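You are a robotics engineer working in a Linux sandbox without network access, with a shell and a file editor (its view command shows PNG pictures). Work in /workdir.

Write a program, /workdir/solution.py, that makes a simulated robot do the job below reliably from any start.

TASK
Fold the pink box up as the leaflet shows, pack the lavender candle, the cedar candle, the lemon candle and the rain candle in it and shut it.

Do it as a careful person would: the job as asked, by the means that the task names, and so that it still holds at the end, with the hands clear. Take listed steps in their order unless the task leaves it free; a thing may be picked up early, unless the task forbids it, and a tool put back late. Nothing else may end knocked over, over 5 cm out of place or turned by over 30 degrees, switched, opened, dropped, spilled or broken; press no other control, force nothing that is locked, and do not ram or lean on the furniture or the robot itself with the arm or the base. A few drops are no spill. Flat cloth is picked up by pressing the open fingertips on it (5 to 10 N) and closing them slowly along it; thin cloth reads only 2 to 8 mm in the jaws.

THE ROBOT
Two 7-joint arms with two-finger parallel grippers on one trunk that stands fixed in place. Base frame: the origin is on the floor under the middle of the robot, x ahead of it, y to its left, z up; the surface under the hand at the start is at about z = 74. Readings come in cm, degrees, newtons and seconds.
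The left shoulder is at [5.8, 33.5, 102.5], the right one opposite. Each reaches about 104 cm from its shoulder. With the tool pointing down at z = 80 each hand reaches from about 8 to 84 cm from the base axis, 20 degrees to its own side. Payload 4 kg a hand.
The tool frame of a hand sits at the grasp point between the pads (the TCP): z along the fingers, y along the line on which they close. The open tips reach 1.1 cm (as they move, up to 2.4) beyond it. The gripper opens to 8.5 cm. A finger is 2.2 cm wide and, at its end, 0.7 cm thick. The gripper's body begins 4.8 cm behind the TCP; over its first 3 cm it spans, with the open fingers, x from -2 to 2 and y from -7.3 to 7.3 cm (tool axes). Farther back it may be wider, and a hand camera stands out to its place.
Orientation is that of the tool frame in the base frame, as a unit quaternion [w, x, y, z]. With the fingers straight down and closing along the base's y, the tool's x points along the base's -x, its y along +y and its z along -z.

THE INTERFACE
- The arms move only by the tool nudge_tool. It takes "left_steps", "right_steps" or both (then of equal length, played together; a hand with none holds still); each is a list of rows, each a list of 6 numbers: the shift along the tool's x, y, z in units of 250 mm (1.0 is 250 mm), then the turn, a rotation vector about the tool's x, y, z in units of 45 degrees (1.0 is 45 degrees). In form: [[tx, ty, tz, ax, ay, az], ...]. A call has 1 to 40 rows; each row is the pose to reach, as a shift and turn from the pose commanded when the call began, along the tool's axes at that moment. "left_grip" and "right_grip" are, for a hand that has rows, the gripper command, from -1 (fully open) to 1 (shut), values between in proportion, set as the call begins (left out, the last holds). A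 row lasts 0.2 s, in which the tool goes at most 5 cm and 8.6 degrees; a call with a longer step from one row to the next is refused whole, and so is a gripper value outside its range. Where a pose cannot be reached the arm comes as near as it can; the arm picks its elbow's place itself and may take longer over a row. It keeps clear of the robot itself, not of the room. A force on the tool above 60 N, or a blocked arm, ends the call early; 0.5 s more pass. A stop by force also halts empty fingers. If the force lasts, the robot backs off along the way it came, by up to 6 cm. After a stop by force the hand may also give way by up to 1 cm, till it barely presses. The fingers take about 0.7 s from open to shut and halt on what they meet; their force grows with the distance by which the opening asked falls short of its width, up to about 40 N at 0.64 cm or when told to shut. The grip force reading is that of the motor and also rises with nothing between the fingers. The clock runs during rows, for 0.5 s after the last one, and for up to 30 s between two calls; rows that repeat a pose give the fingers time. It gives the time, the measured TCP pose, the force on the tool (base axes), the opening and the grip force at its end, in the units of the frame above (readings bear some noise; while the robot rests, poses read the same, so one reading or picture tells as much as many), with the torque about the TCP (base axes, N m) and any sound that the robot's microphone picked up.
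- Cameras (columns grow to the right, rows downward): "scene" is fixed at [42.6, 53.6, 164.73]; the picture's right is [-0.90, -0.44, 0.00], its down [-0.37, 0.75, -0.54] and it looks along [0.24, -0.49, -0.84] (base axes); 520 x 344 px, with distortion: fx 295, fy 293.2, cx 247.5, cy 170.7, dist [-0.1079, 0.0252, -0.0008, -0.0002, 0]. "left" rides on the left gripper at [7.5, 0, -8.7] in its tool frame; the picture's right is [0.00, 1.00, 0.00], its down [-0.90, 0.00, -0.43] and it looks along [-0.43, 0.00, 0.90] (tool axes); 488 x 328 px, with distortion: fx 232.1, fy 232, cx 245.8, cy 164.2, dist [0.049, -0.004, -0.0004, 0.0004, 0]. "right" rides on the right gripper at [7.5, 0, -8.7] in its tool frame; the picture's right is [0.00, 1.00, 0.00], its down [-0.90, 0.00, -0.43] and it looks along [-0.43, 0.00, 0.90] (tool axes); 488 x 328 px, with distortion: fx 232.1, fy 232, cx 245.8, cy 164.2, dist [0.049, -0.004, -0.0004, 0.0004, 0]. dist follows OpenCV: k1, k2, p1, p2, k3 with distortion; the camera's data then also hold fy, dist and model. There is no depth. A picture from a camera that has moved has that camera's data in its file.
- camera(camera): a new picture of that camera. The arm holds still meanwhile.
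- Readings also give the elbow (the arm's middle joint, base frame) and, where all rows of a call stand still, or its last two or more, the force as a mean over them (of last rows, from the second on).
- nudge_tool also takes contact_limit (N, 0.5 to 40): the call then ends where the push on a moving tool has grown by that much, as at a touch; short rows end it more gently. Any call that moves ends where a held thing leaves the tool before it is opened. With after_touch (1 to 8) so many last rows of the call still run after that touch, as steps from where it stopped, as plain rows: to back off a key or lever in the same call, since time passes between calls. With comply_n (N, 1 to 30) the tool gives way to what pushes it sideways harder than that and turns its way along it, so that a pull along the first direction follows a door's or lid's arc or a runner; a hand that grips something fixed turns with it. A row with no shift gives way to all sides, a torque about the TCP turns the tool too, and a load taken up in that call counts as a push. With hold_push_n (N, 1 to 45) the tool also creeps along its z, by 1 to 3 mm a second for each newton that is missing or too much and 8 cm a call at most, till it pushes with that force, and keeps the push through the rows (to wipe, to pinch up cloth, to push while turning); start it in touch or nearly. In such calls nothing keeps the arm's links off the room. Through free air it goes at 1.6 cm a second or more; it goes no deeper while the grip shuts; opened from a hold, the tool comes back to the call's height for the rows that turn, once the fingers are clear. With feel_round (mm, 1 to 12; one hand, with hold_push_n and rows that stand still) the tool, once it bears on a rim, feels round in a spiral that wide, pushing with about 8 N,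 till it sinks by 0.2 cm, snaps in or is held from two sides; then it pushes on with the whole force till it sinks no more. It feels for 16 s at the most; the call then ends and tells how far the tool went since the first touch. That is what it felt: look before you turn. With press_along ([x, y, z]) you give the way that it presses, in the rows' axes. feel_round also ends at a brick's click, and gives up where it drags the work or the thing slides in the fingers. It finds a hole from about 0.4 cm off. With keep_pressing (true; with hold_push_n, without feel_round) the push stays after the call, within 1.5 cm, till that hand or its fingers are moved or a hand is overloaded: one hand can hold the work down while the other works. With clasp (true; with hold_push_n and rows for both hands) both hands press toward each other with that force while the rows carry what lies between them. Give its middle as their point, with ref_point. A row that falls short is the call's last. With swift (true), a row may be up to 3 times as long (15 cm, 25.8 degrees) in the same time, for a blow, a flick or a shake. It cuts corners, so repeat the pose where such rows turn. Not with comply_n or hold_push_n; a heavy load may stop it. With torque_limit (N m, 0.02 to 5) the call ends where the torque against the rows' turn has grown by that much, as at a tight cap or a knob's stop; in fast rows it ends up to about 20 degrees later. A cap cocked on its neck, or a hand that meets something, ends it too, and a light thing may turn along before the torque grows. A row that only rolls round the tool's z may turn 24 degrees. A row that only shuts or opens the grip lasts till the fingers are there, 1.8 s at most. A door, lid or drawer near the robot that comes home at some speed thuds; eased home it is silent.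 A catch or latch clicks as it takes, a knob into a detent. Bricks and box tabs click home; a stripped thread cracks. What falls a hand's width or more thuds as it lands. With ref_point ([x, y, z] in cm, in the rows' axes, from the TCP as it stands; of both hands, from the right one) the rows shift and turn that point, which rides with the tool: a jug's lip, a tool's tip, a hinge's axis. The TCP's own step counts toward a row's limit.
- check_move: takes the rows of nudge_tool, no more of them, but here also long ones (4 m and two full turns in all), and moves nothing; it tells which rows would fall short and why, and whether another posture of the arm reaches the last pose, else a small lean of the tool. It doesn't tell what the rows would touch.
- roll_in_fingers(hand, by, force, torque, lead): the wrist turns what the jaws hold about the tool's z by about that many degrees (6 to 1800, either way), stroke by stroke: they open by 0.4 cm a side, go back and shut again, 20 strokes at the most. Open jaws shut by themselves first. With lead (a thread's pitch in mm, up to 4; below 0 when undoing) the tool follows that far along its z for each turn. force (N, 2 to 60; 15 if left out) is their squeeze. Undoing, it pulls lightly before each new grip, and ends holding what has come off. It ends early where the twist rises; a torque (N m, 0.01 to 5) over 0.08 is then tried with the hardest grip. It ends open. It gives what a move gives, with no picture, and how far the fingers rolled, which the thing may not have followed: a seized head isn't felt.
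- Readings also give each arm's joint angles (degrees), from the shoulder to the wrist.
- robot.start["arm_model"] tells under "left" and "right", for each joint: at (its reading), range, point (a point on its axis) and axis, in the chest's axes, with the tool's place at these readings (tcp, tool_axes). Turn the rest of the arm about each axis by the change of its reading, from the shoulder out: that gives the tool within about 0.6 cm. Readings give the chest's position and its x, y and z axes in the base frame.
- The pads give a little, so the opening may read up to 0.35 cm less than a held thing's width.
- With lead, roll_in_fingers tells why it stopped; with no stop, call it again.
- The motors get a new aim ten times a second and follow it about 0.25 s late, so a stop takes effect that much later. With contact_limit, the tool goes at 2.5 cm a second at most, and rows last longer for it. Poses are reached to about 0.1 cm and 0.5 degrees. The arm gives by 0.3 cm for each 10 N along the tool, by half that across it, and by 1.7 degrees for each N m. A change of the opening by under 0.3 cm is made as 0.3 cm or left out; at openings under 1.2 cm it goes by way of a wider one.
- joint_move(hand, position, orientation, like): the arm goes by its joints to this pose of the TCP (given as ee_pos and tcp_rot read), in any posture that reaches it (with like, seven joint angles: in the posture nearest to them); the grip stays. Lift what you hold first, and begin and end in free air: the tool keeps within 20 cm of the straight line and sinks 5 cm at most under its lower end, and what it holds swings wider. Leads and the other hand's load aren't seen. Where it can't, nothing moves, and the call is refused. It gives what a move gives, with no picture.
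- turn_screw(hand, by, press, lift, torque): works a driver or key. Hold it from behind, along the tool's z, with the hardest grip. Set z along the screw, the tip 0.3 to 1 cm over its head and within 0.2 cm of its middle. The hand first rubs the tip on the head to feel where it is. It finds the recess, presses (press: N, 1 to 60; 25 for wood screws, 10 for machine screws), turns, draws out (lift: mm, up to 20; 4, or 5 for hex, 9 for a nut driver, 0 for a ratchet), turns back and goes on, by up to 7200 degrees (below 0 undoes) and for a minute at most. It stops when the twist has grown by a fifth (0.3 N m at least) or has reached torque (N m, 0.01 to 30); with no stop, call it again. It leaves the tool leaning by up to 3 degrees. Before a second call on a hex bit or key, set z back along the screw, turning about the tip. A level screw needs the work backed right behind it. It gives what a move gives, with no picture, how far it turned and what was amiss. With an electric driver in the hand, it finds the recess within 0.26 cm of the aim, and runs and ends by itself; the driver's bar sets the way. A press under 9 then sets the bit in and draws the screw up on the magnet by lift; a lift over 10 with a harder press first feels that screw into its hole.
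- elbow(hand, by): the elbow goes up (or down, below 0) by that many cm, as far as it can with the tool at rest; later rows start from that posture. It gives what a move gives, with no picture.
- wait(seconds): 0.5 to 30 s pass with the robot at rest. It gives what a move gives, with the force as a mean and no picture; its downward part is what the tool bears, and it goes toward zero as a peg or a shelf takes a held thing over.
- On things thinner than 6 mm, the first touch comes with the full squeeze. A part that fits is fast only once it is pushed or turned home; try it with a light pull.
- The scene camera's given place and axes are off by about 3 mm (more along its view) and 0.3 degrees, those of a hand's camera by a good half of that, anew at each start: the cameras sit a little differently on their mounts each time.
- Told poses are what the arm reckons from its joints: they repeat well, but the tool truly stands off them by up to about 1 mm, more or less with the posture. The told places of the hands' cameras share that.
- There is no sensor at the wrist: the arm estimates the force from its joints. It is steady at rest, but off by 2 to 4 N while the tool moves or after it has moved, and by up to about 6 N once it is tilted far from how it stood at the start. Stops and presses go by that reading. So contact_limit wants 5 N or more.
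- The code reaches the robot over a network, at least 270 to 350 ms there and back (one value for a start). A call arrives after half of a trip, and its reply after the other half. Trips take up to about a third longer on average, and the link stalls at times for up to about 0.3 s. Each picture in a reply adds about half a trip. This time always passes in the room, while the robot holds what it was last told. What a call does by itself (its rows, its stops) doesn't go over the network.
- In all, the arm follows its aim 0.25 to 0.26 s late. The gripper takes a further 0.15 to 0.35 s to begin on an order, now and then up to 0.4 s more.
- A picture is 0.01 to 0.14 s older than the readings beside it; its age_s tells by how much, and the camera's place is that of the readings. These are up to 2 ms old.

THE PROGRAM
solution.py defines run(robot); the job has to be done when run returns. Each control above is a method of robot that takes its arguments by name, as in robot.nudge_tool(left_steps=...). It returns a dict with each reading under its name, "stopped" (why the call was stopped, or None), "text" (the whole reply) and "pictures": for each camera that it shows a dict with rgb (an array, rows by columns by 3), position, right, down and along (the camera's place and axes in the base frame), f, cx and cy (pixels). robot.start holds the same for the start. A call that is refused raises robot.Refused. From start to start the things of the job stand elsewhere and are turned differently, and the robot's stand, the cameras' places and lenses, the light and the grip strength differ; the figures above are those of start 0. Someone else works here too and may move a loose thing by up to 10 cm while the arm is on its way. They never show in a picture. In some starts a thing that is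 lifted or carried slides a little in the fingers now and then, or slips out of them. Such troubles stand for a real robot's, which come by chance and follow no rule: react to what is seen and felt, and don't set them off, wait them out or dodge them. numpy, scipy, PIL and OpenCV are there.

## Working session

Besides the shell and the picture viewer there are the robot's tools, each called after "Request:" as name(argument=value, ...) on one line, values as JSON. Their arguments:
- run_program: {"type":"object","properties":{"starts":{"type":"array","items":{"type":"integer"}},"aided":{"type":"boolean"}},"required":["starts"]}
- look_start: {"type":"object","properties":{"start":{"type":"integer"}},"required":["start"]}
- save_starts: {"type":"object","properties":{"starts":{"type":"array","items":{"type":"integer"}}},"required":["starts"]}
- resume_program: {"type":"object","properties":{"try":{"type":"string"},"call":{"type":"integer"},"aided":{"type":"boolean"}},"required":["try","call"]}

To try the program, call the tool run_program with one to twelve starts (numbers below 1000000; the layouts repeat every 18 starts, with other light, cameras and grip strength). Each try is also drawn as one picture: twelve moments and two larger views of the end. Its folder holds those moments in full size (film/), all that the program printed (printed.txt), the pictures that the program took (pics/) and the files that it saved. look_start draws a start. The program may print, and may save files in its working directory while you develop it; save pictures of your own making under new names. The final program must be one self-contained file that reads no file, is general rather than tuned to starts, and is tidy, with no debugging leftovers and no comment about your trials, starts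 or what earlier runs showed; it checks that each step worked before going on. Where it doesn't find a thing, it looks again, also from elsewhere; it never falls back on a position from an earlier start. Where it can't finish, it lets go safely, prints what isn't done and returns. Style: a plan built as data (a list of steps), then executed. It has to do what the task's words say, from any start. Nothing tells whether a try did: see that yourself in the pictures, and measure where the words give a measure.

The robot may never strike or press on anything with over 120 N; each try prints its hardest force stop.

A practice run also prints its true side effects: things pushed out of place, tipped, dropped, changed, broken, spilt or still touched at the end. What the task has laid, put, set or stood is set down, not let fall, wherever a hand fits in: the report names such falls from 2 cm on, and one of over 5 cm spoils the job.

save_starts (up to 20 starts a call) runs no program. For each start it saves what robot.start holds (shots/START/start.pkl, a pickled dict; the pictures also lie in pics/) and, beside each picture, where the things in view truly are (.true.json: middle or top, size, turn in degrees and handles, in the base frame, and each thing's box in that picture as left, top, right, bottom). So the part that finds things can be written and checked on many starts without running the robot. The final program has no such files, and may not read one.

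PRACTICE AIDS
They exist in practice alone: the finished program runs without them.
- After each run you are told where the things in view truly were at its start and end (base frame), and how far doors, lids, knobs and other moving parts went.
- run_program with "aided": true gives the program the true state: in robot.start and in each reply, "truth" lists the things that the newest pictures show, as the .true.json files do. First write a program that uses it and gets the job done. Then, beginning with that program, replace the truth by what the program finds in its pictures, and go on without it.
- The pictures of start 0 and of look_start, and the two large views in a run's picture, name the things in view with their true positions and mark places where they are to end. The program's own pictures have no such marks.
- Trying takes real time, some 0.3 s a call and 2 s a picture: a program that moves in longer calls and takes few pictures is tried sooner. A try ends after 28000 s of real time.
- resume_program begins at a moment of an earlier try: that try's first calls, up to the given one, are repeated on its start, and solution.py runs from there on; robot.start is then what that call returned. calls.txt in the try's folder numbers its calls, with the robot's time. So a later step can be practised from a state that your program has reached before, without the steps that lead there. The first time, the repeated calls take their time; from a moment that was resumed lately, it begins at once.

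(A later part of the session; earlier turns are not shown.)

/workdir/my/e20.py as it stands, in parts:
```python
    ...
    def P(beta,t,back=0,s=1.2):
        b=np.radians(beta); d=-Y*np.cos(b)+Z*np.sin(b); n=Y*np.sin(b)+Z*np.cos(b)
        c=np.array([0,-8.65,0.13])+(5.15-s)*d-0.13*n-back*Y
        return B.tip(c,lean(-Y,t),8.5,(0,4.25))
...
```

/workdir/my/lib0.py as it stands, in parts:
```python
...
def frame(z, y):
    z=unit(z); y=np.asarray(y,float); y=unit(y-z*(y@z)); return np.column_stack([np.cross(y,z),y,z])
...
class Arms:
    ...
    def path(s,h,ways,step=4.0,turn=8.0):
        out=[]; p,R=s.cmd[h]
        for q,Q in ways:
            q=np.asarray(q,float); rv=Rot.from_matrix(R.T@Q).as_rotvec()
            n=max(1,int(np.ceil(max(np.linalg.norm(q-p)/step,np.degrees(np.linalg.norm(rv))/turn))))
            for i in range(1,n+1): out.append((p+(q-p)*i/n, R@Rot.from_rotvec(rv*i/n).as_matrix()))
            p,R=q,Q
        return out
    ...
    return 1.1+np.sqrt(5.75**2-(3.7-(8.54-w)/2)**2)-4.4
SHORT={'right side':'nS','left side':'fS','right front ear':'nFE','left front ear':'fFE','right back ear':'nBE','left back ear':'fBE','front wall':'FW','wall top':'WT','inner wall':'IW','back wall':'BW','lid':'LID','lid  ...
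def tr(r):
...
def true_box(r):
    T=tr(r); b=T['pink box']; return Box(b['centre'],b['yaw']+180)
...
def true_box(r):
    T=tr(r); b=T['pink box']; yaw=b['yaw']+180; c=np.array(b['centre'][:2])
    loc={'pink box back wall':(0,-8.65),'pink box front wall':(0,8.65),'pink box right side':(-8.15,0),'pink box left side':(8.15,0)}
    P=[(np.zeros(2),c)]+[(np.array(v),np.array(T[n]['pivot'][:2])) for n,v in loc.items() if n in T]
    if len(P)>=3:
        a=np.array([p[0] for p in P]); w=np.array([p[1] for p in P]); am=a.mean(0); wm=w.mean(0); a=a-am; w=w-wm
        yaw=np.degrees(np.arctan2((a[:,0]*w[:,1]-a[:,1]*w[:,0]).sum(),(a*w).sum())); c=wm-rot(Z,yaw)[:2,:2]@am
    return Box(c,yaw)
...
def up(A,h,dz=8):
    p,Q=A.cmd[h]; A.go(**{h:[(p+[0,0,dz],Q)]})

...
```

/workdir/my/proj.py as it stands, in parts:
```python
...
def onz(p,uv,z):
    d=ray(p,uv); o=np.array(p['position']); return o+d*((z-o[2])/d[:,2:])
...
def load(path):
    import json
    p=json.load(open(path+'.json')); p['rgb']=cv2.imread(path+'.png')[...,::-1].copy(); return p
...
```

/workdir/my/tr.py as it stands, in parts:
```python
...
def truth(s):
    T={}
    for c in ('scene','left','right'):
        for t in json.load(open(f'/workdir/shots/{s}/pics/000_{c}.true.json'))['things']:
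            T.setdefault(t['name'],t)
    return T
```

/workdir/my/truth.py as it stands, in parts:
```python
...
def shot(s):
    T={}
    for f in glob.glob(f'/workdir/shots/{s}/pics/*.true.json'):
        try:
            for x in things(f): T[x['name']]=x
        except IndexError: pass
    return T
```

View /workdir/my/z.png

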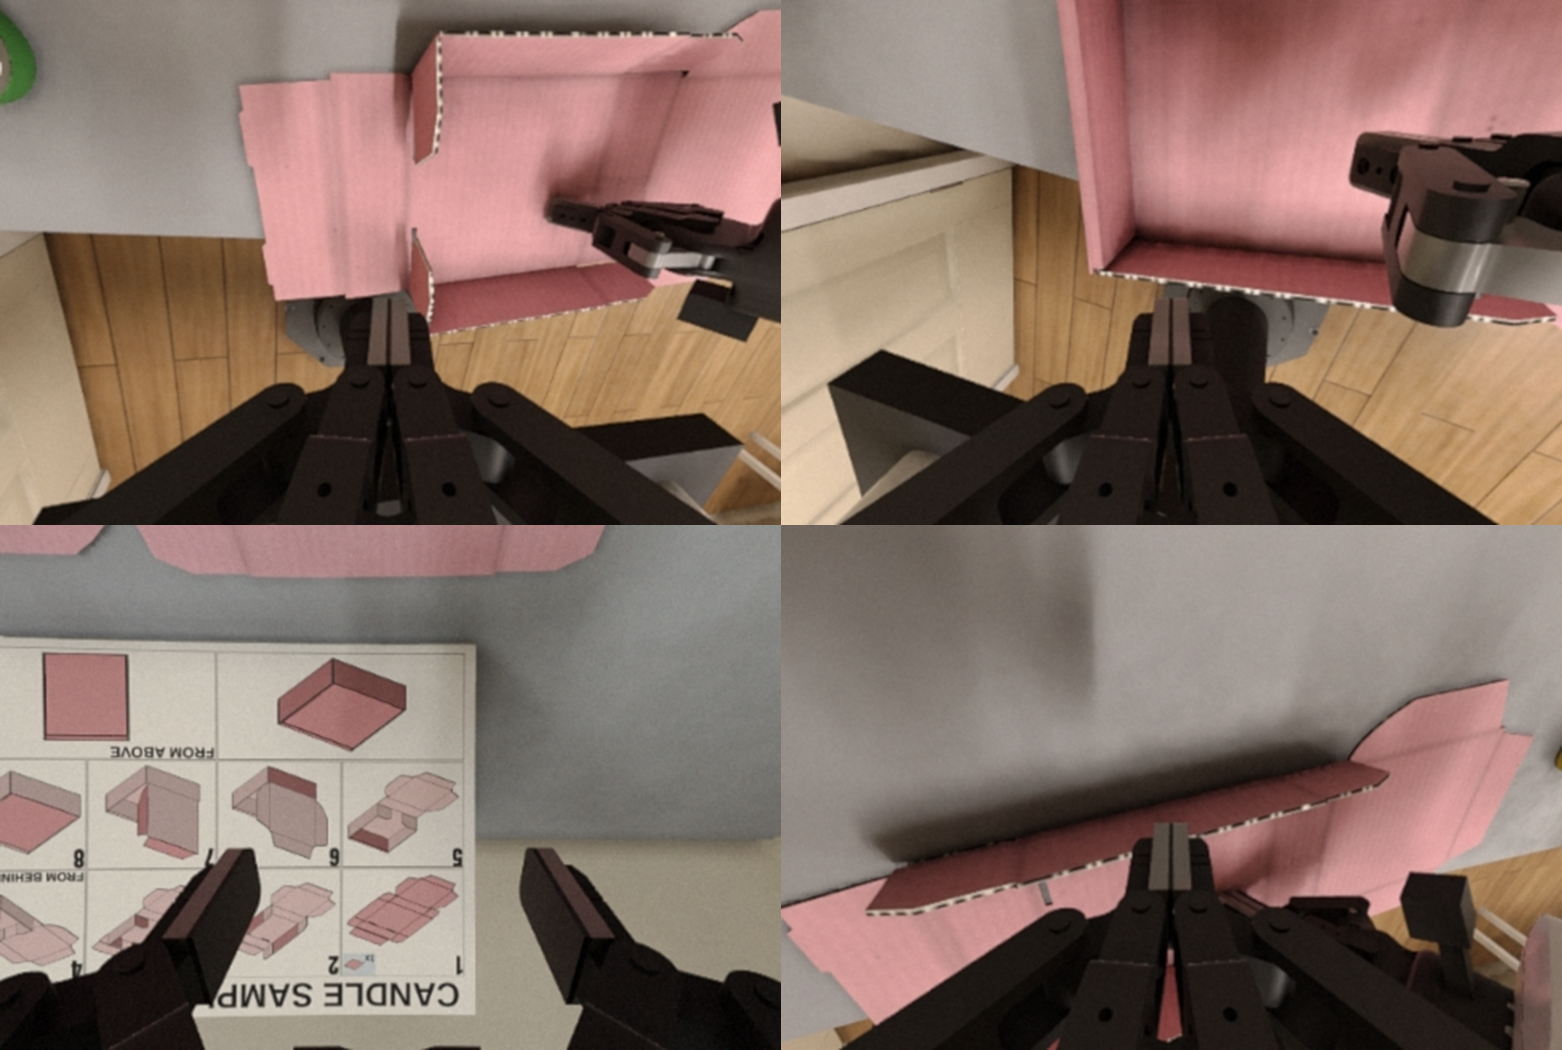

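View /workdir/my/z2.png

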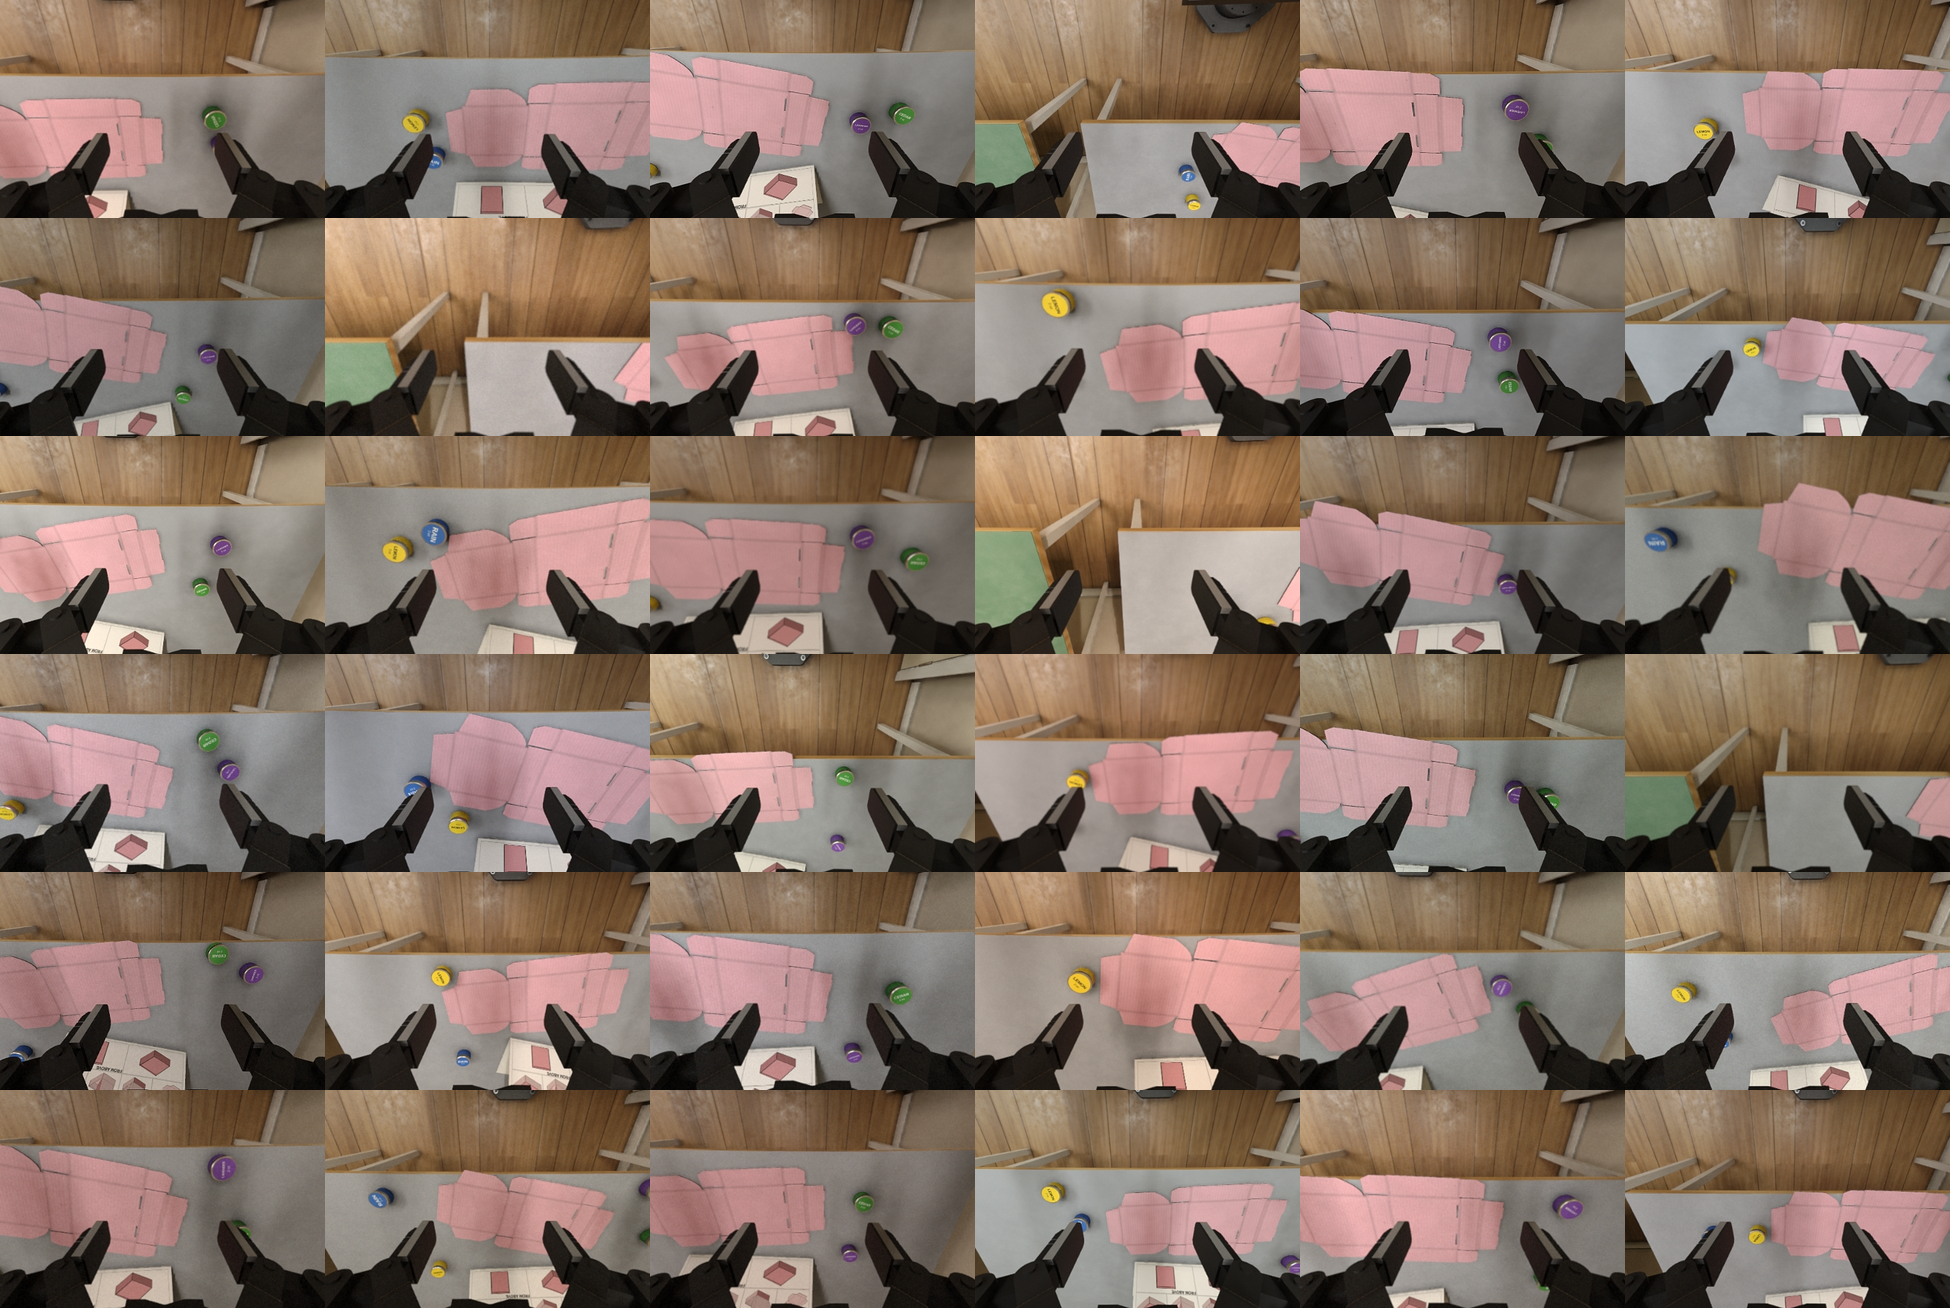

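```bash
cd /workdir; ls runs/031_start0 runs/031_start0/pics; cat my/truth.py; cat > my/v1.py <<'EOF'
import sys; sys.path.insert(0,'my')
import numpy as np, cv2, json
from proj import *
from lib0 import *
acc=0;wt=0
for s in range(18):
    th={}
    for c in ('left','right','scene'):
        for t in json.load(open(f'shots/{s}/pics/000_{c}.true.json')): th[t['name']]=t
    B=true_box({'truth':list(th.values())})
    yaw=np.degrees(np.arctan2(B.R[1,0],B.R[0,0]))
    out=f"{s} {B.o[:2].round(1)} {yaw:.1f} {th['pink box']['size']}"
    for c in ('left','right'):
        p=load(f'shots/{s}/pics/000_{c}')
        im=p['rgb'].astype(np.float32)
        mx=im.max(2); mn=im.min(2)
        v,u=np.mgrid[0:328:4,0:488:4]; P=onz(p,np.c_[u.ravel(),v.ravel()],74); col=im[v.ravel(),u.ravel()]
        ok=(P[:,0]>56)&(P[:,0]<80)&(abs(P[:,1])<62)&(col.max(1)>70)&((col.max(1)-col.min(1))<0.2*col.max(1))
        g=np.median(col[ok],0); w=col*(g.mean()/g)
        L=(P-B.o)@B.R; pk=(abs(L[:,0])<7)&(L[:,1]<18)&(L[:,1]>-29)&(col.max(1)>90)
        wd=(P[:,0]<45)&(col.max(1)>70)
        m=w[:,0]+w[:,2]-2*w[:,1]
        out+=f" | {g.round()} pink {np.median(w[pk],0).round() if pk.any() else None} m{np.percentile(m[pk],[5,50,95]).round() if pk.any() else None} wood{np.percentile(m[wd],[5,50,95]).round()} t{m[ok].std():.1f}"
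    print(out)
EOF
python3 my/v1.py
```

```text
runs/031_start0:
calls.txt
film
film.png
pics
printed.txt
solution.py

runs/031_start0/pics:
406_scene.json
406_scene.png
427_scene.json
427_scene.png
428_right.json
428_right.png
429_left.json
429_left.png
import json,glob,pickle
def things(f):
    t=json.load(open(f))
    if isinstance(t,dict): t=[v for v in t.values() if isinstance(v,list) and v and isinstance(v[0],dict)][0]
    return t
def shot(s):
    T={}
    for f in glob.glob(f'/workdir/shots/{s}/pics/*.true.json'):
        try:
            for x in things(f): T[x['name']]=x
        except IndexError: pass
    return TTraceback (most recent call last):
  File "/workdir/my/v1.py", line 9, in <module>
    for t in json.load(open(f'shots/{s}/pics/000_{c}.true.json')): th[t['name']]=t
                                                                      ~^^^^^^^^
TypeError: string indices must be integers, not 'str'
```

```bash
cd /workdir; sed -i "s/^    th={}$/    import truth; th=truth.shot(s)/; /for c in ('left','right','scene'):/d; /for t in json.load/d" my/v1.py; python3 my/v1.py
```

```text
0 [66.9  6.4] 0.6 [16.3, 17.3, 0.3] | [134. 125. 118.] pink [198. 155. 162.] m[36. 50. 57.] wood[-7. -2.  3.] t2.9 | [137. 137. 136.] pink [186. 144. 147.] m[41. 46. 52.] wood[-7. -2.  3.] t6.6
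1 [64.4 -0.4] -10.2 [16.3, 17.3, 0.3] | [123. 121. 117.] pink [212. 164. 173.] m[49. 56. 60.] wood[-4.  0.  4.] t5.9 | [166. 163. 161.] pink [215. 164. 169.] m[46. 54. 58.] wood[-8. -3.  3.] t3.6
2 [65.8  8. ] -2.1 [16.3, 17.3, 0.3] | [130. 127. 122.] pink [198. 154. 162.] m[46. 51. 57.] wood[-5. -0.  4.] t5.9 | [160. 159. 159.] pink [199. 153. 157.] m[46. 50. 56.] wood[-5. -1.  3.] t6.4
3 [66.5  3.5] -12.2 [16.3, 17.3, 0.3] | [115. 114. 111.] pink [179. 139. 146.] m[41. 46. 50.] wood[-6. -1.  3.] t6.0 | [187. 178. 174.] pink [233. 181. 186.] m[53. 58. 61.] wood[-11.  -4.   2.] t3.5
4 [66.2  3.5] 8.0 [16.3, 17.3, 0.3] | [130. 123. 116.] pink [187. 145. 152.] m[ 2. 51. 57.] wood[-6. -1.  3.] t4.0 | [161. 156. 151.] pink [198. 152. 155.] m[32. 51. 57.] wood[-6. -2.  2.] t3.5
5 [67.7  6.4] -10.6 [16.3, 17.3, 0.3] | [119. 118. 118.] pink [192. 149. 154.] m[32. 48. 52.] wood[-5. -1.  2.] t8.2 | [157. 161. 164.] pink [208. 161. 165.] m[ 7. 51. 55.] wood[-6. -2.  2.] t16.0
6 [65.5  6.7] 10.1 [16.3, 17.3, 0.3] | [154. 150. 142.] pink [221. 171. 179.] m[52. 57. 64.] wood[-6. -1.  3.] t4.8 | [146. 142. 135.] pink [208. 161. 167.] m[45. 52. 59.] wood[-6. -1.  4.] t3.9
7 [65.5 11.1] -3.2 [16.3, 17.3, 0.3] | [107. 101.  94.] pink [174. 137. 145.] m[41. 46. 49.] wood[-4. -1.  3.] t2.7 | [195. 184. 175.] pink None mNone wood[-8. -3.  1.] t1.8
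8 [65.4 14.7] -12.1 [16.3, 17.3, 0.3] | [113. 111. 109.] pink [184. 144. 150.] m[41. 45. 50.] wood[-6. -2.  1.] t5.7 | [136. 136. 131.] pink [181. 139. 143.] m[39. 45. 49.] wood[-6. -2.  2.] t3.8
9 [66.5  3.1] -13.2 [16.3, 17.3, 0.3] | [128. 127. 126.] pink [205. 160. 167.] m[45. 52. 58.] wood[-7. -1.  4.] t7.1 | [145. 146. 150.] pink [198. 152. 156.] m[45. 50. 55.] wood[-4. -0.  4.] t7.3
10 [64.6 -3.1] 3.1 [16.3, 17.3, 0.3] | [139. 138. 131.] pink [212. 166. 173.] m[45. 54. 61.] wood[-6. -1.  3.] t6.7 | [164. 154. 148.] pink [197. 152. 157.] m[46. 50. 56.] wood[-5. -1.  2.] t2.8
11 [65.4  2.6] -8.9 [16.3, 17.3, 0.3] | [132. 135. 131.] pink [204. 159. 167.] m[44. 51. 56.] wood[-7. -2.  3.] t22.9 | [142. 142. 137.] pink [194. 149. 154.] m[45. 49. 52.] wood[-8. -4.  0.] t3.5
12 [62.1  6.8] 6.3 [16.3, 17.3, 0.3] | [116. 111. 108.] pink [167. 130. 134.] m[37. 42. 48.] wood[-8. -2.  3.] t3.9 | [165. 160. 155.] pink [204. 157. 160.] m[47. 52. 58.] wood[-6. -1.  4.] t4.2
13 [63.2  4.5] -7.2 [16.3, 17.3, 0.3] | [120. 118. 115.] pink [196. 153. 162.] m[45. 52. 59.] wood[-6.  0.  5.] t5.9 | [162. 150. 140.] pink [202. 156. 160.] m[46. 52. 57.] wood[-6. -1.  3.] t1.8
14 [64.8 16.6] 17.9 [16.3, 17.3, 0.3] | [133. 131. 126.] pink [194. 153. 159.] m[24. 47. 53.] wood[-9. -3.  1.] t8.5 | [161. 161. 158.] pink [215. 166. 170.] m[40. 52. 58.] wood[-8. -2.  3.] t6.7
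15 [64.3  2.8] -11.1 [16.3, 17.3, 0.3] | [117. 110. 103.] pink [164. 126. 132.] m[38. 44. 50.] wood[-6. -1.  4.] t3.1 | [142. 137. 128.] pink [181. 138. 143.] m[39. 49. 55.] wood[-5. -1.  5.] t3.4
16 [66.1 13.6] 2.6 [16.3, 17.3, 0.3] | [119. 111. 105.] pink [169. 132. 138.] m[39. 44. 49.] wood[-6. -1.  4.] t3.6 | [158. 159. 157.] pink [203. 157. 160.] m[43. 50. 54.] wood[-6. -2.  1.] t7.2
17 [65.7 13. ] -2.4 [16.3, 17.3, 0.3] | [125. 120. 115.] pink [206. 161. 169.] m[43. 52. 59.] wood[-6. -2.  3.] t5.6 | [150. 147. 146.] pink [193. 149. 152.] m[33. 46. 52.] wood[-7. -2.  2.] t5.4
```

```bash
mkdir -p /workdir/src; cd /workdir; cat > src/1_model.py <<'EOF'
"""Fold a mailer box from its flat blank, pack four candles in it and shut it.

Flat card cannot be lifted off a bare top, so the blank is first dragged until one long side overhangs
the table's edge. One hand then holds the card down while a fingertip of the other creases a panel well
past its place, since the card springs back by about half. Between the steps a jointed model of the box is
fitted to the hand cameras' pictures; it tells where the box lies and whether each fold has taken.

Lengths are in cm and angles in degrees. The box's own frame has its origin under the middle of its base,
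x away from the robot, y toward its front wall and z up.
"""
from collections import namedtuple

import cv2
import numpy as np
from scipy.ndimage import gaussian_filter1d, map_coordinates
from scipy.spatial.transform import Rotation

X, Y, Z = np.eye(3)
TABLE = 74.0
CARD = 0.26
NEAR, FAR = -1, 1


# ---------------------------------------------------------------- geometry

def unit(v):
    v = np.asarray(v, float)
    return v / np.linalg.norm(v, axis=-1, keepdims=True)


def turn(axis, degrees):
    """Rotation matrix about an axis."""
    return cv2.Rodrigues(unit(axis) * np.radians(degrees))[0]


def cos(degrees):
    return np.cos(np.radians(degrees))


def sin(degrees):
    return np.sin(np.radians(degrees))


# ---------------------------------------------------------------- the box

class Panel:
    """A convex piece of the flat blank. Its first edge is the crease that joins it to its parent."""

    def __init__(self, parent, outline, creases=()):
        self.parent = parent
        self.corners = np.array([(x, y, CARD / 2) for x, y in outline])
        sides = np.roll(self.corners, -1, axis=0) - self.corners
        outward = np.cross(unit(sides), Z)
        outward *= np.sign(np.sum(outward * (self.corners - self.corners.mean(0)), axis=1))[:, None]
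        self.hinge, self.leaves = self.corners[0], -outward[0]
        self.normals = np.vstack([Z, -Z, outward])
        self.offsets = np.r_[CARD, 0, np.sum(outward * self.corners, axis=1)]
        self.pink = np.array([True, True] + [i == 0 or i in creases for i in range(len(sides))])
        counts = [max(1, round(np.linalg.norm(side) / 0.6)) for side in sides]
        self.points = np.array([corner + side * (i + 0.5) / n
                                for corner, side, n in zip(self.corners, sides, counts) for i in range(n)])
        self.tangents = np.repeat(unit(sides), counts, axis=0)


def strip(x0, y0, x1, y1):
    """Outline between two lines across the blank, given by their half widths and their places."""
    return [(-x0, y0), (x0, y0), (x1, y1), (-x1, y1)]


def side_name(side):
    return 'near side' if side == NEAR else 'far side'


def ear_name(side, end):
    return ('near ' if side == NEAR else 'far ') + ('front ear' if end > 0 else 'back ear')


def wing_name(side):
    return 'near wing' if side == NEAR else 'far wing'


def blank():
    panels = {
        'base': Panel(None, strip(8.15, -8.65, 8.15, 8.65), creases=(1, 2, 3)),
        'front wall': Panel('base', strip(8.2, 8.65, 8.2, 13.75), creases=(2,)),
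        'wall top': Panel('front wall', strip(7.8, 13.75, 7.8, 14.43), creases=(2,)),
        'inner wall': Panel('wall top', strip(7.8, 14.43, 7.8, 19.45)),
        'back wall': Panel('base', strip(8.2, -8.65, 8.2, -13.8), creases=(2,)),
        'lid': Panel('back wall', strip(7.75, -13.8, 7.75, -30.1), creases=(1, 2, 3)),
        'flap': Panel('lid', strip(7.2, -30.1, 6.1, -34.45)),
    }
    side = [(8.15, -8.35), (8.15, 8.35), (13.3, 8.35), (13.3, -8.35)]
    ear = [(8.45, 8.35), (13.1, 8.35), (13.1, 12.3), (12.1, 14.2), (8.45, 14.2)]
    wing = [(7.75, -29.5), (7.75, -14.5), (9.6, -15.3), (11.2, -16.9), (12, -19.1), (12, -27.9)]
    for s in (NEAR, FAR):
        panels[side_name(s)] = Panel('base', [(s * x, y) for x, y in side], creases=(1, 3))
        panels[wing_name(s)] = Panel('lid', [(s * x, y) for x, y in wing])
        for end in (1, -1):
            panels[ear_name(s, end)] = Panel(side_name(s), [(s * x, end * y) for x, y in ear])
    return panels


PANELS = blank()
CREASES = [name for name in PANELS if name != 'base']


class Box:
    """Where the box lies on the table and how far each of its creases is folded."""

    def __init__(self, x, y, yaw, folds=None):
        self.x, self.y, self.yaw = x, y, yaw
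        self.folds = dict(folds or dict.fromkeys(CREASES, 0.0))
        self.origin, self.axes = np.array([x, y, TABLE]), turn(Z, yaw)

    def __getitem__(self, crease):
        return self.folds[crease]

    def at(self, point):
        """A point of the box's frame in the robot's base frame."""
        return self.origin + np.asarray(point, float) @ self.axes.T

    def local(self, point):
        return (np.asarray(point, float) - self.origin) @ self.axes

    def moved(self, dx, dy, dyaw):
        return Box(self.x + dx, self.y + dy, self.yaw + dyaw, self.folds)

    def folded(self, folds):
        return Box(self.x, self.y, self.yaw, {**self.folds, **folds})

    def frames(self):
        """For each panel, the rotation and shift that take it from the flat blank to its place."""
        frames = {'base': (self.axes, self.origin)}
        for name in CREASES:
            panel = PANELS[name]
            axes, origin = frames[panel.parent]
            fold = turn(np.cross(panel.leaves, Z), self.folds[name])
            frames[name] = (axes @ fold, origin + axes @ (panel.hinge - fold @ panel.hinge))
        return frames

    def cast(self, eye, rays):
        """For each ray from the eye, how far off it meets the box and whether it meets a pink face there."""
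        shape, rays = rays.shape[:-1], rays.reshape(-1, 3).astype(np.float32)
        depth, pink = np.full(len(rays), np.inf, np.float32), np.zeros(len(rays), np.float32)
        for name, (axes, origin) in self.frames().items():
            panel = PANELS[name]
            corners = unit(panel.corners @ axes.T + origin - eye)
            middle = unit(corners.mean(0))
            near = np.flatnonzero(rays @ middle >= np.cos(np.arccos((corners @ middle).min()) + 0.03))
            normals = panel.normals @ axes.T
            slope = normals.astype(np.float32) @ rays[near].T + 1e-9
            reach = (panel.offsets + normals @ (origin - eye)).astype(np.float32)[:, None] / slope
            entries = np.where(slope < 0, reach, 0)
            entry = entries.max(0)
            hit = (entry < np.where(slope > 0, reach, np.inf).min(0)) & (entry < depth[near])
            depth[near[hit]], pink[near[hit]] = entry[hit], panel.pink[entries[:, hit].argmax(0)]
        return depth.reshape(shape), pink.reshape(shape)


def family(names):
    """These panels and all that hang on them."""
    found = set(names)
    for name in CREASES:
        if PANELS[name].parent in found:
            found.add(name)
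    return found

EOF
cat > src/2_vision.py <<'EOF'

# ---------------------------------------------------------------- pictures

class View:
    """A picture of a hand camera, undistorted and white-balanced on the grey table."""

    def __init__(self, picture, hand, mount):
        self.hand, self.mount = hand, mount
        self.told_eye = np.array(picture['position'], float)
        self.told_axes = Rotation.from_matrix(np.column_stack([picture[k] for k in ('right', 'down', 'along')])).as_matrix()
        self.focal = np.array([picture['f'], picture.get('fy', picture['f'])])
        self.centre = np.array([picture['cx'], picture['cy']])
        lens = np.array([[self.focal[0], 0, self.centre[0]], [0, self.focal[1], self.centre[1]], [0, 0, 1]])
        rgb = cv2.undistort(np.asarray(picture['rgb'], np.float32), lens, np.array(picture.get('dist', [0] * 5), float))
        self.rgb = rgb * self._balance(rgb)
        red, green, blue = np.moveaxis(self.rgb, 2, 0)
        magenta = cv2.GaussianBlur(red + blue - 2 * green, (0, 0), 0.5)
        dark = cv2.morphologyEx(np.uint8(self.rgb.max(2) < 55), cv2.MORPH_OPEN, np.ones((7, 7)))
        purple = cv2.morphologyEx(np.uint8((blue > red - 5) & (magenta > 35)), cv2.MORPH_OPEN, np.ones((3, 3)))
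        self.hidden = np.float32(cv2.dilate(dark | purple, np.ones((7, 7))))
        self.pink = np.clip(magenta / 50, 0, 1)

    def _balance(self, rgb):
        """Gains that bring the table to a neutral grey of a set brightness."""
        rows, columns = np.mgrid[0:rgb.shape[0]:3, 0:rgb.shape[1]:3]
        colours = rgb[rows, columns]
        spots = self.on_level(np.dstack([columns, rows]), TABLE)
        greyish = (colours.max(2) > 65) & (np.ptp(colours, axis=2) < 0.2 * colours.max(2))
        table = greyish & (spots[..., 0] > 50) & (spots[..., 0] < 82) & (abs(spots[..., 1]) < 62)
        if table.sum() < 100:
            return np.ones(3, np.float32)
        grey = np.median(colours[table], axis=0)
        return np.float32(130 / grey)

    @property
    def eye(self):
        return self.told_eye + self.told_axes @ self.mount[:3]

    @property
    def axes(self):
        return self.told_axes @ cv2.Rodrigues(np.radians(self.mount[3:]))[0]

    def project(self, points):
        local = (points - self.eye) @ self.axes
        return local[..., :2] / np.maximum(local[..., 2:], 0.1) * self.focal + self.centre

    def rays(self, pixels):
        flat = (pixels - self.centre) / self.focal
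        return unit(np.concatenate([flat, np.ones_like(flat[..., :1])], axis=-1) @ self.axes.T)

    def on_level(self, pixels, z):
        """Where the rays through these pixels meet the level z."""
        rays = self.rays(pixels)
        return self.eye + rays * (z - self.eye[2]) / np.minimum(rays[..., 2:], -1e-3)

    def sample(self, image, pixels, outside=0.0):
        return map_coordinates(image, [pixels[..., 1], pixels[..., 0]], order=1, cval=outside)

    def sees(self, pixels):
        return self.sample(self.hidden, pixels, outside=1.0) < 0.01


def ground(xs, ys, z):
    """A level grid of points, with x along its rows' index."""
    x, y = np.meshgrid(xs, ys, indexing='ij')
    return np.dstack([x, y, np.full(x.shape, z)])


# ---------------------------------------------------------------- fitting the box to pictures

Match = namedtuple('Match', 'view panel points normals target weight found')


def place_roughly(views, box, yaws):
    """The shift and turn on the table under which the box's pink best covers the pink that is seen."""
    cell, reach, half = 0.5, 40, 100
    span = np.arange(-half, half + 1) * cell
    wide = np.arange(-half - reach, half + reach + 1) * cell
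    layers = []
    for view in views:
        pixels = view.project(ground(box.x + wide, box.y + wide, TABLE))
        seen = np.float32((view.sample(view.pink, pixels) - 0.5) * view.sees(pixels))
        layers.append((seen, box.cast(view.eye, unit(ground(box.x + span, box.y + span, TABLE) - view.eye))[1]))
    best = (-np.inf, box)
    for yaw in yaws:
        spin = cv2.getRotationMatrix2D((half, half), yaw, 1)
        score = sum(cv2.matchTemplate(seen, cv2.warpAffine(model, spin, model.shape), cv2.TM_CCORR)
                    for seen, model in layers)
        spot = np.array(np.unravel_index(score.argmax(), score.shape))
        if score.max() > best[0]:
            best = (score.max(), box.moved(*(spot - reach) * cell, yaw))
    return best[1]


def match_edges(view, box, names, reach):
    """Across each visible edge of these panels, slide the model's colour profile along the picture's."""
    step, half = 0.5, 8
    frames = box.frames()
    names = [name for name in PANELS if name in names]
    panel = np.concatenate([[name] * len(PANELS[name].points) for name in names])
    flat = np.vstack([PANELS[name].points for name in names])
    points = np.vstack([PANELS[name].points @ frames[name][0].T + frames[name][1] for name in names])
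    tangents = np.vstack([PANELS[name].tangents @ frames[name][0].T for name in names])
    pixels = view.project(points)
    along = view.project(points + 0.1 * tangents) - pixels
    normals = unit(along[:, ::-1] * [1, -1] + 1e-9)
    free = box.cast(view.eye, unit(points - view.eye))[0] > np.linalg.norm(points - view.eye, axis=1) - 0.8
    keep = free & view.sees(pixels + 4 * normals) & view.sees(pixels - 4 * normals)
    panel, flat, pixels, normals = panel[keep], flat[keep], pixels[keep], normals[keep]

    def across(count, spacing=step):
        return pixels[:, None] + normals[:, None] * (np.arange(-count, count + 1) * spacing)[:, None]

    model = box.cast(view.eye, view.rays(across(2 * half, step / 2)))[1]
    model = gaussian_filter1d(model, 1.0 / (step / 2), axis=1, order=1, mode='nearest')[:, ::2] * 2
    model *= np.hanning(2 * half + 3)[1:-1] ** 0.5
    shifts = int(reach / step) + 1
    line = across(half + shifts)
    seen = gaussian_filter1d(view.sample(view.pink, line), 1.0, axis=1, order=1, mode='nearest') * view.sees(line)
    energy = np.sum(model ** 2, axis=1)
    windows = np.lib.stride_tricks.sliding_window_view(seen, 2 * half + 1, axis=1)
    score = np.einsum('nsk,nk->ns', windows, model) / (energy[:, None] + 1e-6)
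    best = (np.minimum(score, 1.5) * (1 - 0.3 * np.linspace(-1, 1, score.shape[1]) ** 2))[:, 1:-1].argmax(1) + 1
    before, peak, after = (score[np.arange(len(best)), best + k] for k in (-1, 0, 1))
    shift = (best - shifts + np.clip(0.5 * (after - before) / np.maximum(2 * peak - before - after, 1e-3), -1, 1)) * step
    sharp = energy > 0.02
    return Match(view, panel[sharp], flat[sharp], normals[sharp], (pixels + normals * shift[:, None])[sharp],
                 np.minimum(energy / 0.1, 1)[sharp], np.clip((peak[sharp] - 0.2) / 0.4, 0, 1))


def misfit(match, frames):
    """How far, in pixels, each matched edge point of the model lies from where it was found."""
    points = np.empty_like(match.points)
    for name in set(match.panel):
        own = match.panel == name
        points[own] = match.points[own] @ frames[name][0].T + frames[name][1]
    return np.sum((match.view.project(points) - match.target) * match.normals, axis=1)


def refine(views, box, slack, ignored=(), mounts=(), reaches=(7, 4, 2.5, 2)):
    """Adjust the box's place, its creases (each by about its slack) and the given camera mounts to the edges."""
    creases = [name for name in slack if name not in ignored]
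    prior = np.r_[3, 3, 6, [slack[name] for name in creases], np.tile([0.17] * 6, len(mounts))]
    start = np.r_[box.x, box.y, box.yaw, [box[name] for name in creases], np.ravel(mounts)]
    mean = np.r_[start[:3 + len(creases)], np.zeros(6 * len(mounts))]

    def build(values):
        for i, mount in enumerate(mounts):
            mount[:] = values[3 + len(creases) + 6 * i:][:6]
        return Box(*values[:3], {**box.folds, **dict(zip(creases, values[3:]))})

    def misfits(values):
        frames = build(values).frames()
        return np.concatenate([misfit(match, frames) for match in matches])

    values = start
    for reach in reaches:
        matches = [match_edges(view, build(values), set(PANELS) - set(ignored), reach) for view in views]
        trust = np.concatenate([match.weight * match.found for match in matches])
        error = misfits(values)
        slopes = np.column_stack([(misfits(values + 0.01 * e) - error) / 0.01 for e in np.eye(len(values))])
        change = np.zeros(len(values))
        for scale in np.geomspace(reach, reach / 3.5, 5):
            weighted = slopes.T * (trust / (1 + ((error + slopes @ change) / scale) ** 2) ** 2)
            change = np.linalg.solve(weighted @ slopes + np.diag(prior ** -2), (mean - values) / prior ** 2 - weighted @ error)
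        values = values + change
    return build(values)


def support(views, box, names, reach=1.5):
    """How many edge points of these panels the pictures bear out, and how many they could."""
    matches = [match_edges(view, box, names, reach) for view in views]
    return sum(m.weight @ m.found for m in matches), sum(m.weight.sum() for m in matches)


def scan(views, box, crease, low, high):
    """The fold of one crease, within a range, that the pictures bear out best."""
    def merit(angle):
        found, possible = support(views, box.folded({crease: angle}), family([crease]), reach=2.5)
        return found - 0.4 * possible

    angles = np.arange(low, high + 1, 3.0)
    return angles[gaussian_filter1d([merit(angle) for angle in angles], 0.8).argmax()]

EOF
cat > my/v2.py <<'EOF'
import sys,time,json; sys.path.insert(0,'my')
import lib0, truth
from proj import load
exec(open('src/1_model.py').read()+open('src/2_vision.py').read())
def tbox(th):
    B=lib0.true_box({'truth':list(th.values())}); return B.o[0],B.o[1],(np.degrees(np.arctan2(B.R[1,0],B.R[0,0])))
if __name__=='__main__':
  for s in range(18):
    x,y,yaw=tbox(truth.shot(s)); t=time.process_time()
    V=[View(load(f'shots/{s}/pics/000_{c}'),c,np.zeros(6)) for c in ('left','right')]
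    b=place_roughly(V,Box(65,6,0),range(-40,41,4)); t1=time.process_time()-t
    out=f'{s} rough {b.x-x:.1f} {b.y-y:.1f} {b.yaw-yaw:.1f}'
    b=refine(V,b,{}); out+=f' both {b.x-x:.2f} {b.y-y:.2f} {b.yaw-yaw:.2f}'
    for v in V:
        c=refine([v],b,{}); f,p=support([v],c,PANELS); out+=f' | {c.x-x:.2f} {c.y-y:.2f} {c.yaw-yaw:.2f} {f:.0f}/{p:.0f}'
    print(out,f'{t1:.2f} {time.process_time()-t:.2f}')
EOF
python3 my/v2.py
```

```text
0 rough 0.1 0.1 -0.6 both 0.22 -0.10 0.11 | 0.16 -0.09 0.08 182/212 | 0.28 -0.11 -0.00 222/257 0.18 0.42
1 rough 0.1 -0.1 -1.8 both -0.08 -0.03 0.04 | -0.07 0.01 0.12 230/258 | -0.23 -0.06 0.21 70/81 0.16 0.37
2 rough 0.2 0.0 -1.9 both -0.28 0.06 -0.04 | 0.19 0.21 0.32 200/221 | -0.35 0.03 0.18 267/303 0.16 0.41
3 rough 0.0 0.0 0.2 both -0.19 -0.19 0.10 | -0.22 -0.32 0.19 210/245 | -0.18 -0.13 -0.00 35/39 0.16 0.33
4 rough -0.2 -0.0 0.0 both -0.09 0.11 -0.41 | -0.02 -0.10 -0.34 238/269 | -0.13 0.16 -0.38 193/226 0.16 0.38
5 rough 0.3 0.1 -1.4 both -0.01 -0.22 0.42 | 0.06 0.07 0.55 200/224 | -0.04 -0.27 0.35 248/277 0.15 0.38
6 rough 0.0 0.3 -2.1 both -0.11 0.16 -0.38 | -0.16 0.09 -0.38 226/265 | -0.08 0.20 -0.42 226/273 0.15 0.40
7 rough 0.0 -0.1 -0.8 both 0.08 -0.20 0.09 | 0.08 -0.14 0.06 226/274 | -0.01 -0.47 0.25 29/32 0.15 0.33
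8 rough 0.1 0.3 0.1 both -0.16 -0.14 0.03 | -0.01 0.10 -0.13 239/279 | -0.25 -0.16 0.23 204/246 0.15 0.38
9 rough -0.5 -0.1 1.2 both -0.23 -0.08 0.38 | -0.35 0.06 0.31 220/252 | -0.10 -0.15 0.09 241/273 0.15 0.38
10 rough -0.1 -0.4 0.9 both 0.08 -0.24 -0.12 | 0.10 -0.01 -0.23 223/248 | 0.05 -0.29 -0.04 248/320 0.14 0.39
11 rough 0.1 0.4 0.9 both -0.01 0.17 -0.07 | 0.01 0.25 -0.04 214/238 | -0.10 0.08 0.05 40/43 0.14 0.30
12 rough -0.1 0.2 1.7 both -0.12 0.07 -0.02 | -0.06 0.11 0.23 236/267 | -0.19 0.03 -0.04 263/309 0.15 0.38
13 rough -0.2 0.0 -0.8 both -0.25 -0.14 0.15 | -0.21 0.07 -0.15 220/257 | -0.26 -0.15 0.22 213/232 0.14 0.36
14 rough 0.2 -0.1 -1.9 both -0.00 -0.01 -0.21 | 0.07 -0.02 0.01 238/270 | -0.33 -0.10 0.12 224/257 0.14 0.37
15 rough -0.3 -0.3 -0.9 both -0.19 -0.12 -0.37 | -0.15 -0.15 -0.21 219/260 | -0.26 -0.06 -0.38 257/290 0.14 0.38
16 rough -0.1 -0.1 1.4 both -0.06 -0.04 0.15 | -0.19 -0.30 -0.22 229/274 | 0.01 0.01 0.09 262/295 0.14 0.39
17 rough 0.3 -0.0 -1.6 both -0.16 -0.03 -0.15 | -0.20 0.07 -0.27 222/259 | -0.04 -0.09 -0.23 226/255 0.14 0.37
```

```bash
cd /workdir; cat > my/v3.py <<'EOF'
import sys; sys.path.insert(0,'my')
from v2 import *
acc=0;wt=0; res={}
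r=28
for s in range(18):
    x,y,yaw=tbox(truth.shot(s))
    for c in ('left','right'):
        v=View(load(f'shots/{s}/pics/000_{c}'),c,np.zeros(6))
        b=refine([v],Box(x,y,yaw),{})
        G=ground(np.arange(15,-15,-1/r),np.arange(21,-36,-1/r),0.26); px=v.project(b.at(G))
        w=v.sees(px).astype(np.float32)
        acc=acc+cv2.remap(v.rgb,px[...,0].astype(np.float32),px[...,1].astype(np.float32),cv2.INTER_CUBIC)*w[...,None]; wt=wt+w
        m=match_edges(v,b,PANELS,2); e=misfit(m,b.frames())
        for n,p,nn,ee,ww in zip(m.panel,m.points,m.normals,e,m.weight*m.found):
            if ww<0.5: continue
            P=PANELS[n]; k=np.argmax(P.normals[2:]@p-P.offsets[2:]); o=P.normals[2+k]
            d=v.project(b.at(p+0.1*o))-v.project(b.at(p)); g=d@nn/0.1
            res.setdefault((n,int(k)),[]).append(-ee/g)
im=np.clip(acc/np.maximum(wt,1e-3)[...,None],0,255).astype(np.uint8)
im=np.clip((im.astype(int)-90)*2,0,255).astype(np.uint8)
for P in PANELS.values():
    for p in P.corners: cv2.circle(im,(int((21-p[1])*r),int((15-p[0])*r)),2,(0,0,255),-1)
cv2.imwrite('my/z.png',im[...,::-1])
for k,v in sorted(res.items()): print(k,PANELS[k[0]].corners[k[1]][:2],len(v),round(np.median(v),3),round(np.std(v),3))
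EOF
python3 my/v3.py
```

```text
(np.str_('back wall'), 1) [ 8.2  -8.65] 13 -0.026 0.058
(np.str_('back wall'), 2) [  8.2 -13.8] 15 -0.008 0.088
(np.str_('back wall'), 3) [ -8.2 -13.8] 223 0.004 0.028
(np.str_('far back ear'), 1) [13.1  -8.35] 146 -0.03 0.13
(np.str_('far back ear'), 2) [ 13.1 -12.3] 92 -0.022 0.107
(np.str_('far back ear'), 3) [ 12.1 -14.2] 131 0.046 0.074
(np.str_('far back ear'), 4) [  8.45 -14.2 ] 51 -0.0 0.08
(np.str_('far front ear'), 1) [13.1   8.35] 188 -0.03 0.119
(np.str_('far front ear'), 2) [13.1 12.3] 116 -0.044 0.129
(np.str_('far front ear'), 3) [12.1 14.2] 163 0.036 0.095
(np.str_('far front ear'), 4) [ 8.45 14.2 ] 3 0.007 0.033
(np.str_('far side'), 1) [8.15 8.35] 2 -0.084 0.239
(np.str_('far side'), 2) [13.3   8.35] 381 -0.033 0.143
(np.str_('far side'), 3) [13.3  -8.35] 1 -0.244 0.0
(np.str_('far wing'), 0) [  7.75 -29.5 ] 8 -0.09 0.22
(np.str_('far wing'), 1) [  7.75 -14.5 ] 84 0.042 0.102
(np.str_('far wing'), 2) [  9.6 -15.3] 116 -0.139 0.099
(np.str_('far wing'), 3) [ 11.2 -16.9] 115 -0.184 0.118
(np.str_('far wing'), 4) [ 12.  -19.1] 412 0.029 0.093
(np.str_('far wing'), 5) [ 12.  -27.9] 191 -0.008 0.097
(np.str_('flap'), 0) [ -7.2 -30.1] 7 -0.104 0.125
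(np.str_('flap'), 1) [  7.2 -30.1] 162 0.034 0.108
(np.str_('flap'), 2) [  6.1  -34.45] 366 -0.01 0.111
(np.str_('flap'), 3) [ -6.1  -34.45] 128 0.013 0.081
(np.str_('front wall'), 2) [ 8.2  13.75] 21 0.129 0.151
(np.str_('front wall'), 3) [-8.2  13.75] 10 0.077 0.048
(np.str_('inner wall'), 1) [ 7.8  14.43] 232 -0.059 0.124
(np.str_('inner wall'), 2) [ 7.8  19.45] 614 -0.032 0.173
(np.str_('inner wall'), 3) [-7.8  19.45] 186 -0.012 0.096
(np.str_('lid'), 1) [  7.75 -13.8 ] 56 0.035 0.165
(np.str_('lid'), 2) [  7.75 -30.1 ] 41 0.133 0.1
(np.str_('lid'), 3) [ -7.75 -30.1 ] 57 0.056 0.1
(np.str_('near back ear'), 1) [-13.1   -8.35] 226 -0.008 0.045
(np.str_('near back ear'), 2) [-13.1 -12.3] 129 -0.029 0.045
(np.str_('near back ear'), 3) [-12.1 -14.2] 191 0.036 0.068
(np.str_('near back ear'), 4) [ -8.45 -14.2 ] 197 -0.008 0.03
(np.str_('near front ear'), 1) [-13.1    8.35] 198 0.001 0.033
(np.str_('near front ear'), 2) [-13.1  12.3] 104 -0.009 0.051
(np.str_('near front ear'), 3) [-12.1  14.2] 152 0.06 0.096
(np.str_('near front ear'), 4) [-8.45 14.2 ] 30 -0.115 0.038
(np.str_('near side'), 2) [-13.3    8.35] 887 -0.015 0.031
(np.str_('near side'), 3) [-13.3   -8.35] 3 0.073 0.029
(np.str_('near wing'), 0) [ -7.75 -29.5 ] 11 -0.222 0.227
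(np.str_('near wing'), 1) [ -7.75 -14.5 ] 93 0.084 0.076
(np.str_('near wing'), 2) [ -9.6 -15.3] 128 -0.122 0.099
(np.str_('near wing'), 3) [-11.2 -16.9] 124 -0.149 0.09
(np.str_('near wing'), 4) [-12.  -19.1] 349 0.024 0.038
(np.str_('near wing'), 5) [-12.  -27.9] 144 -0.047 0.102
(np.str_('wall top'), 1) [ 7.8  13.75] 26 0.03 0.081
(np.str_('wall top'), 3) [-7.8  14.43] 22 0.123 0.029
```

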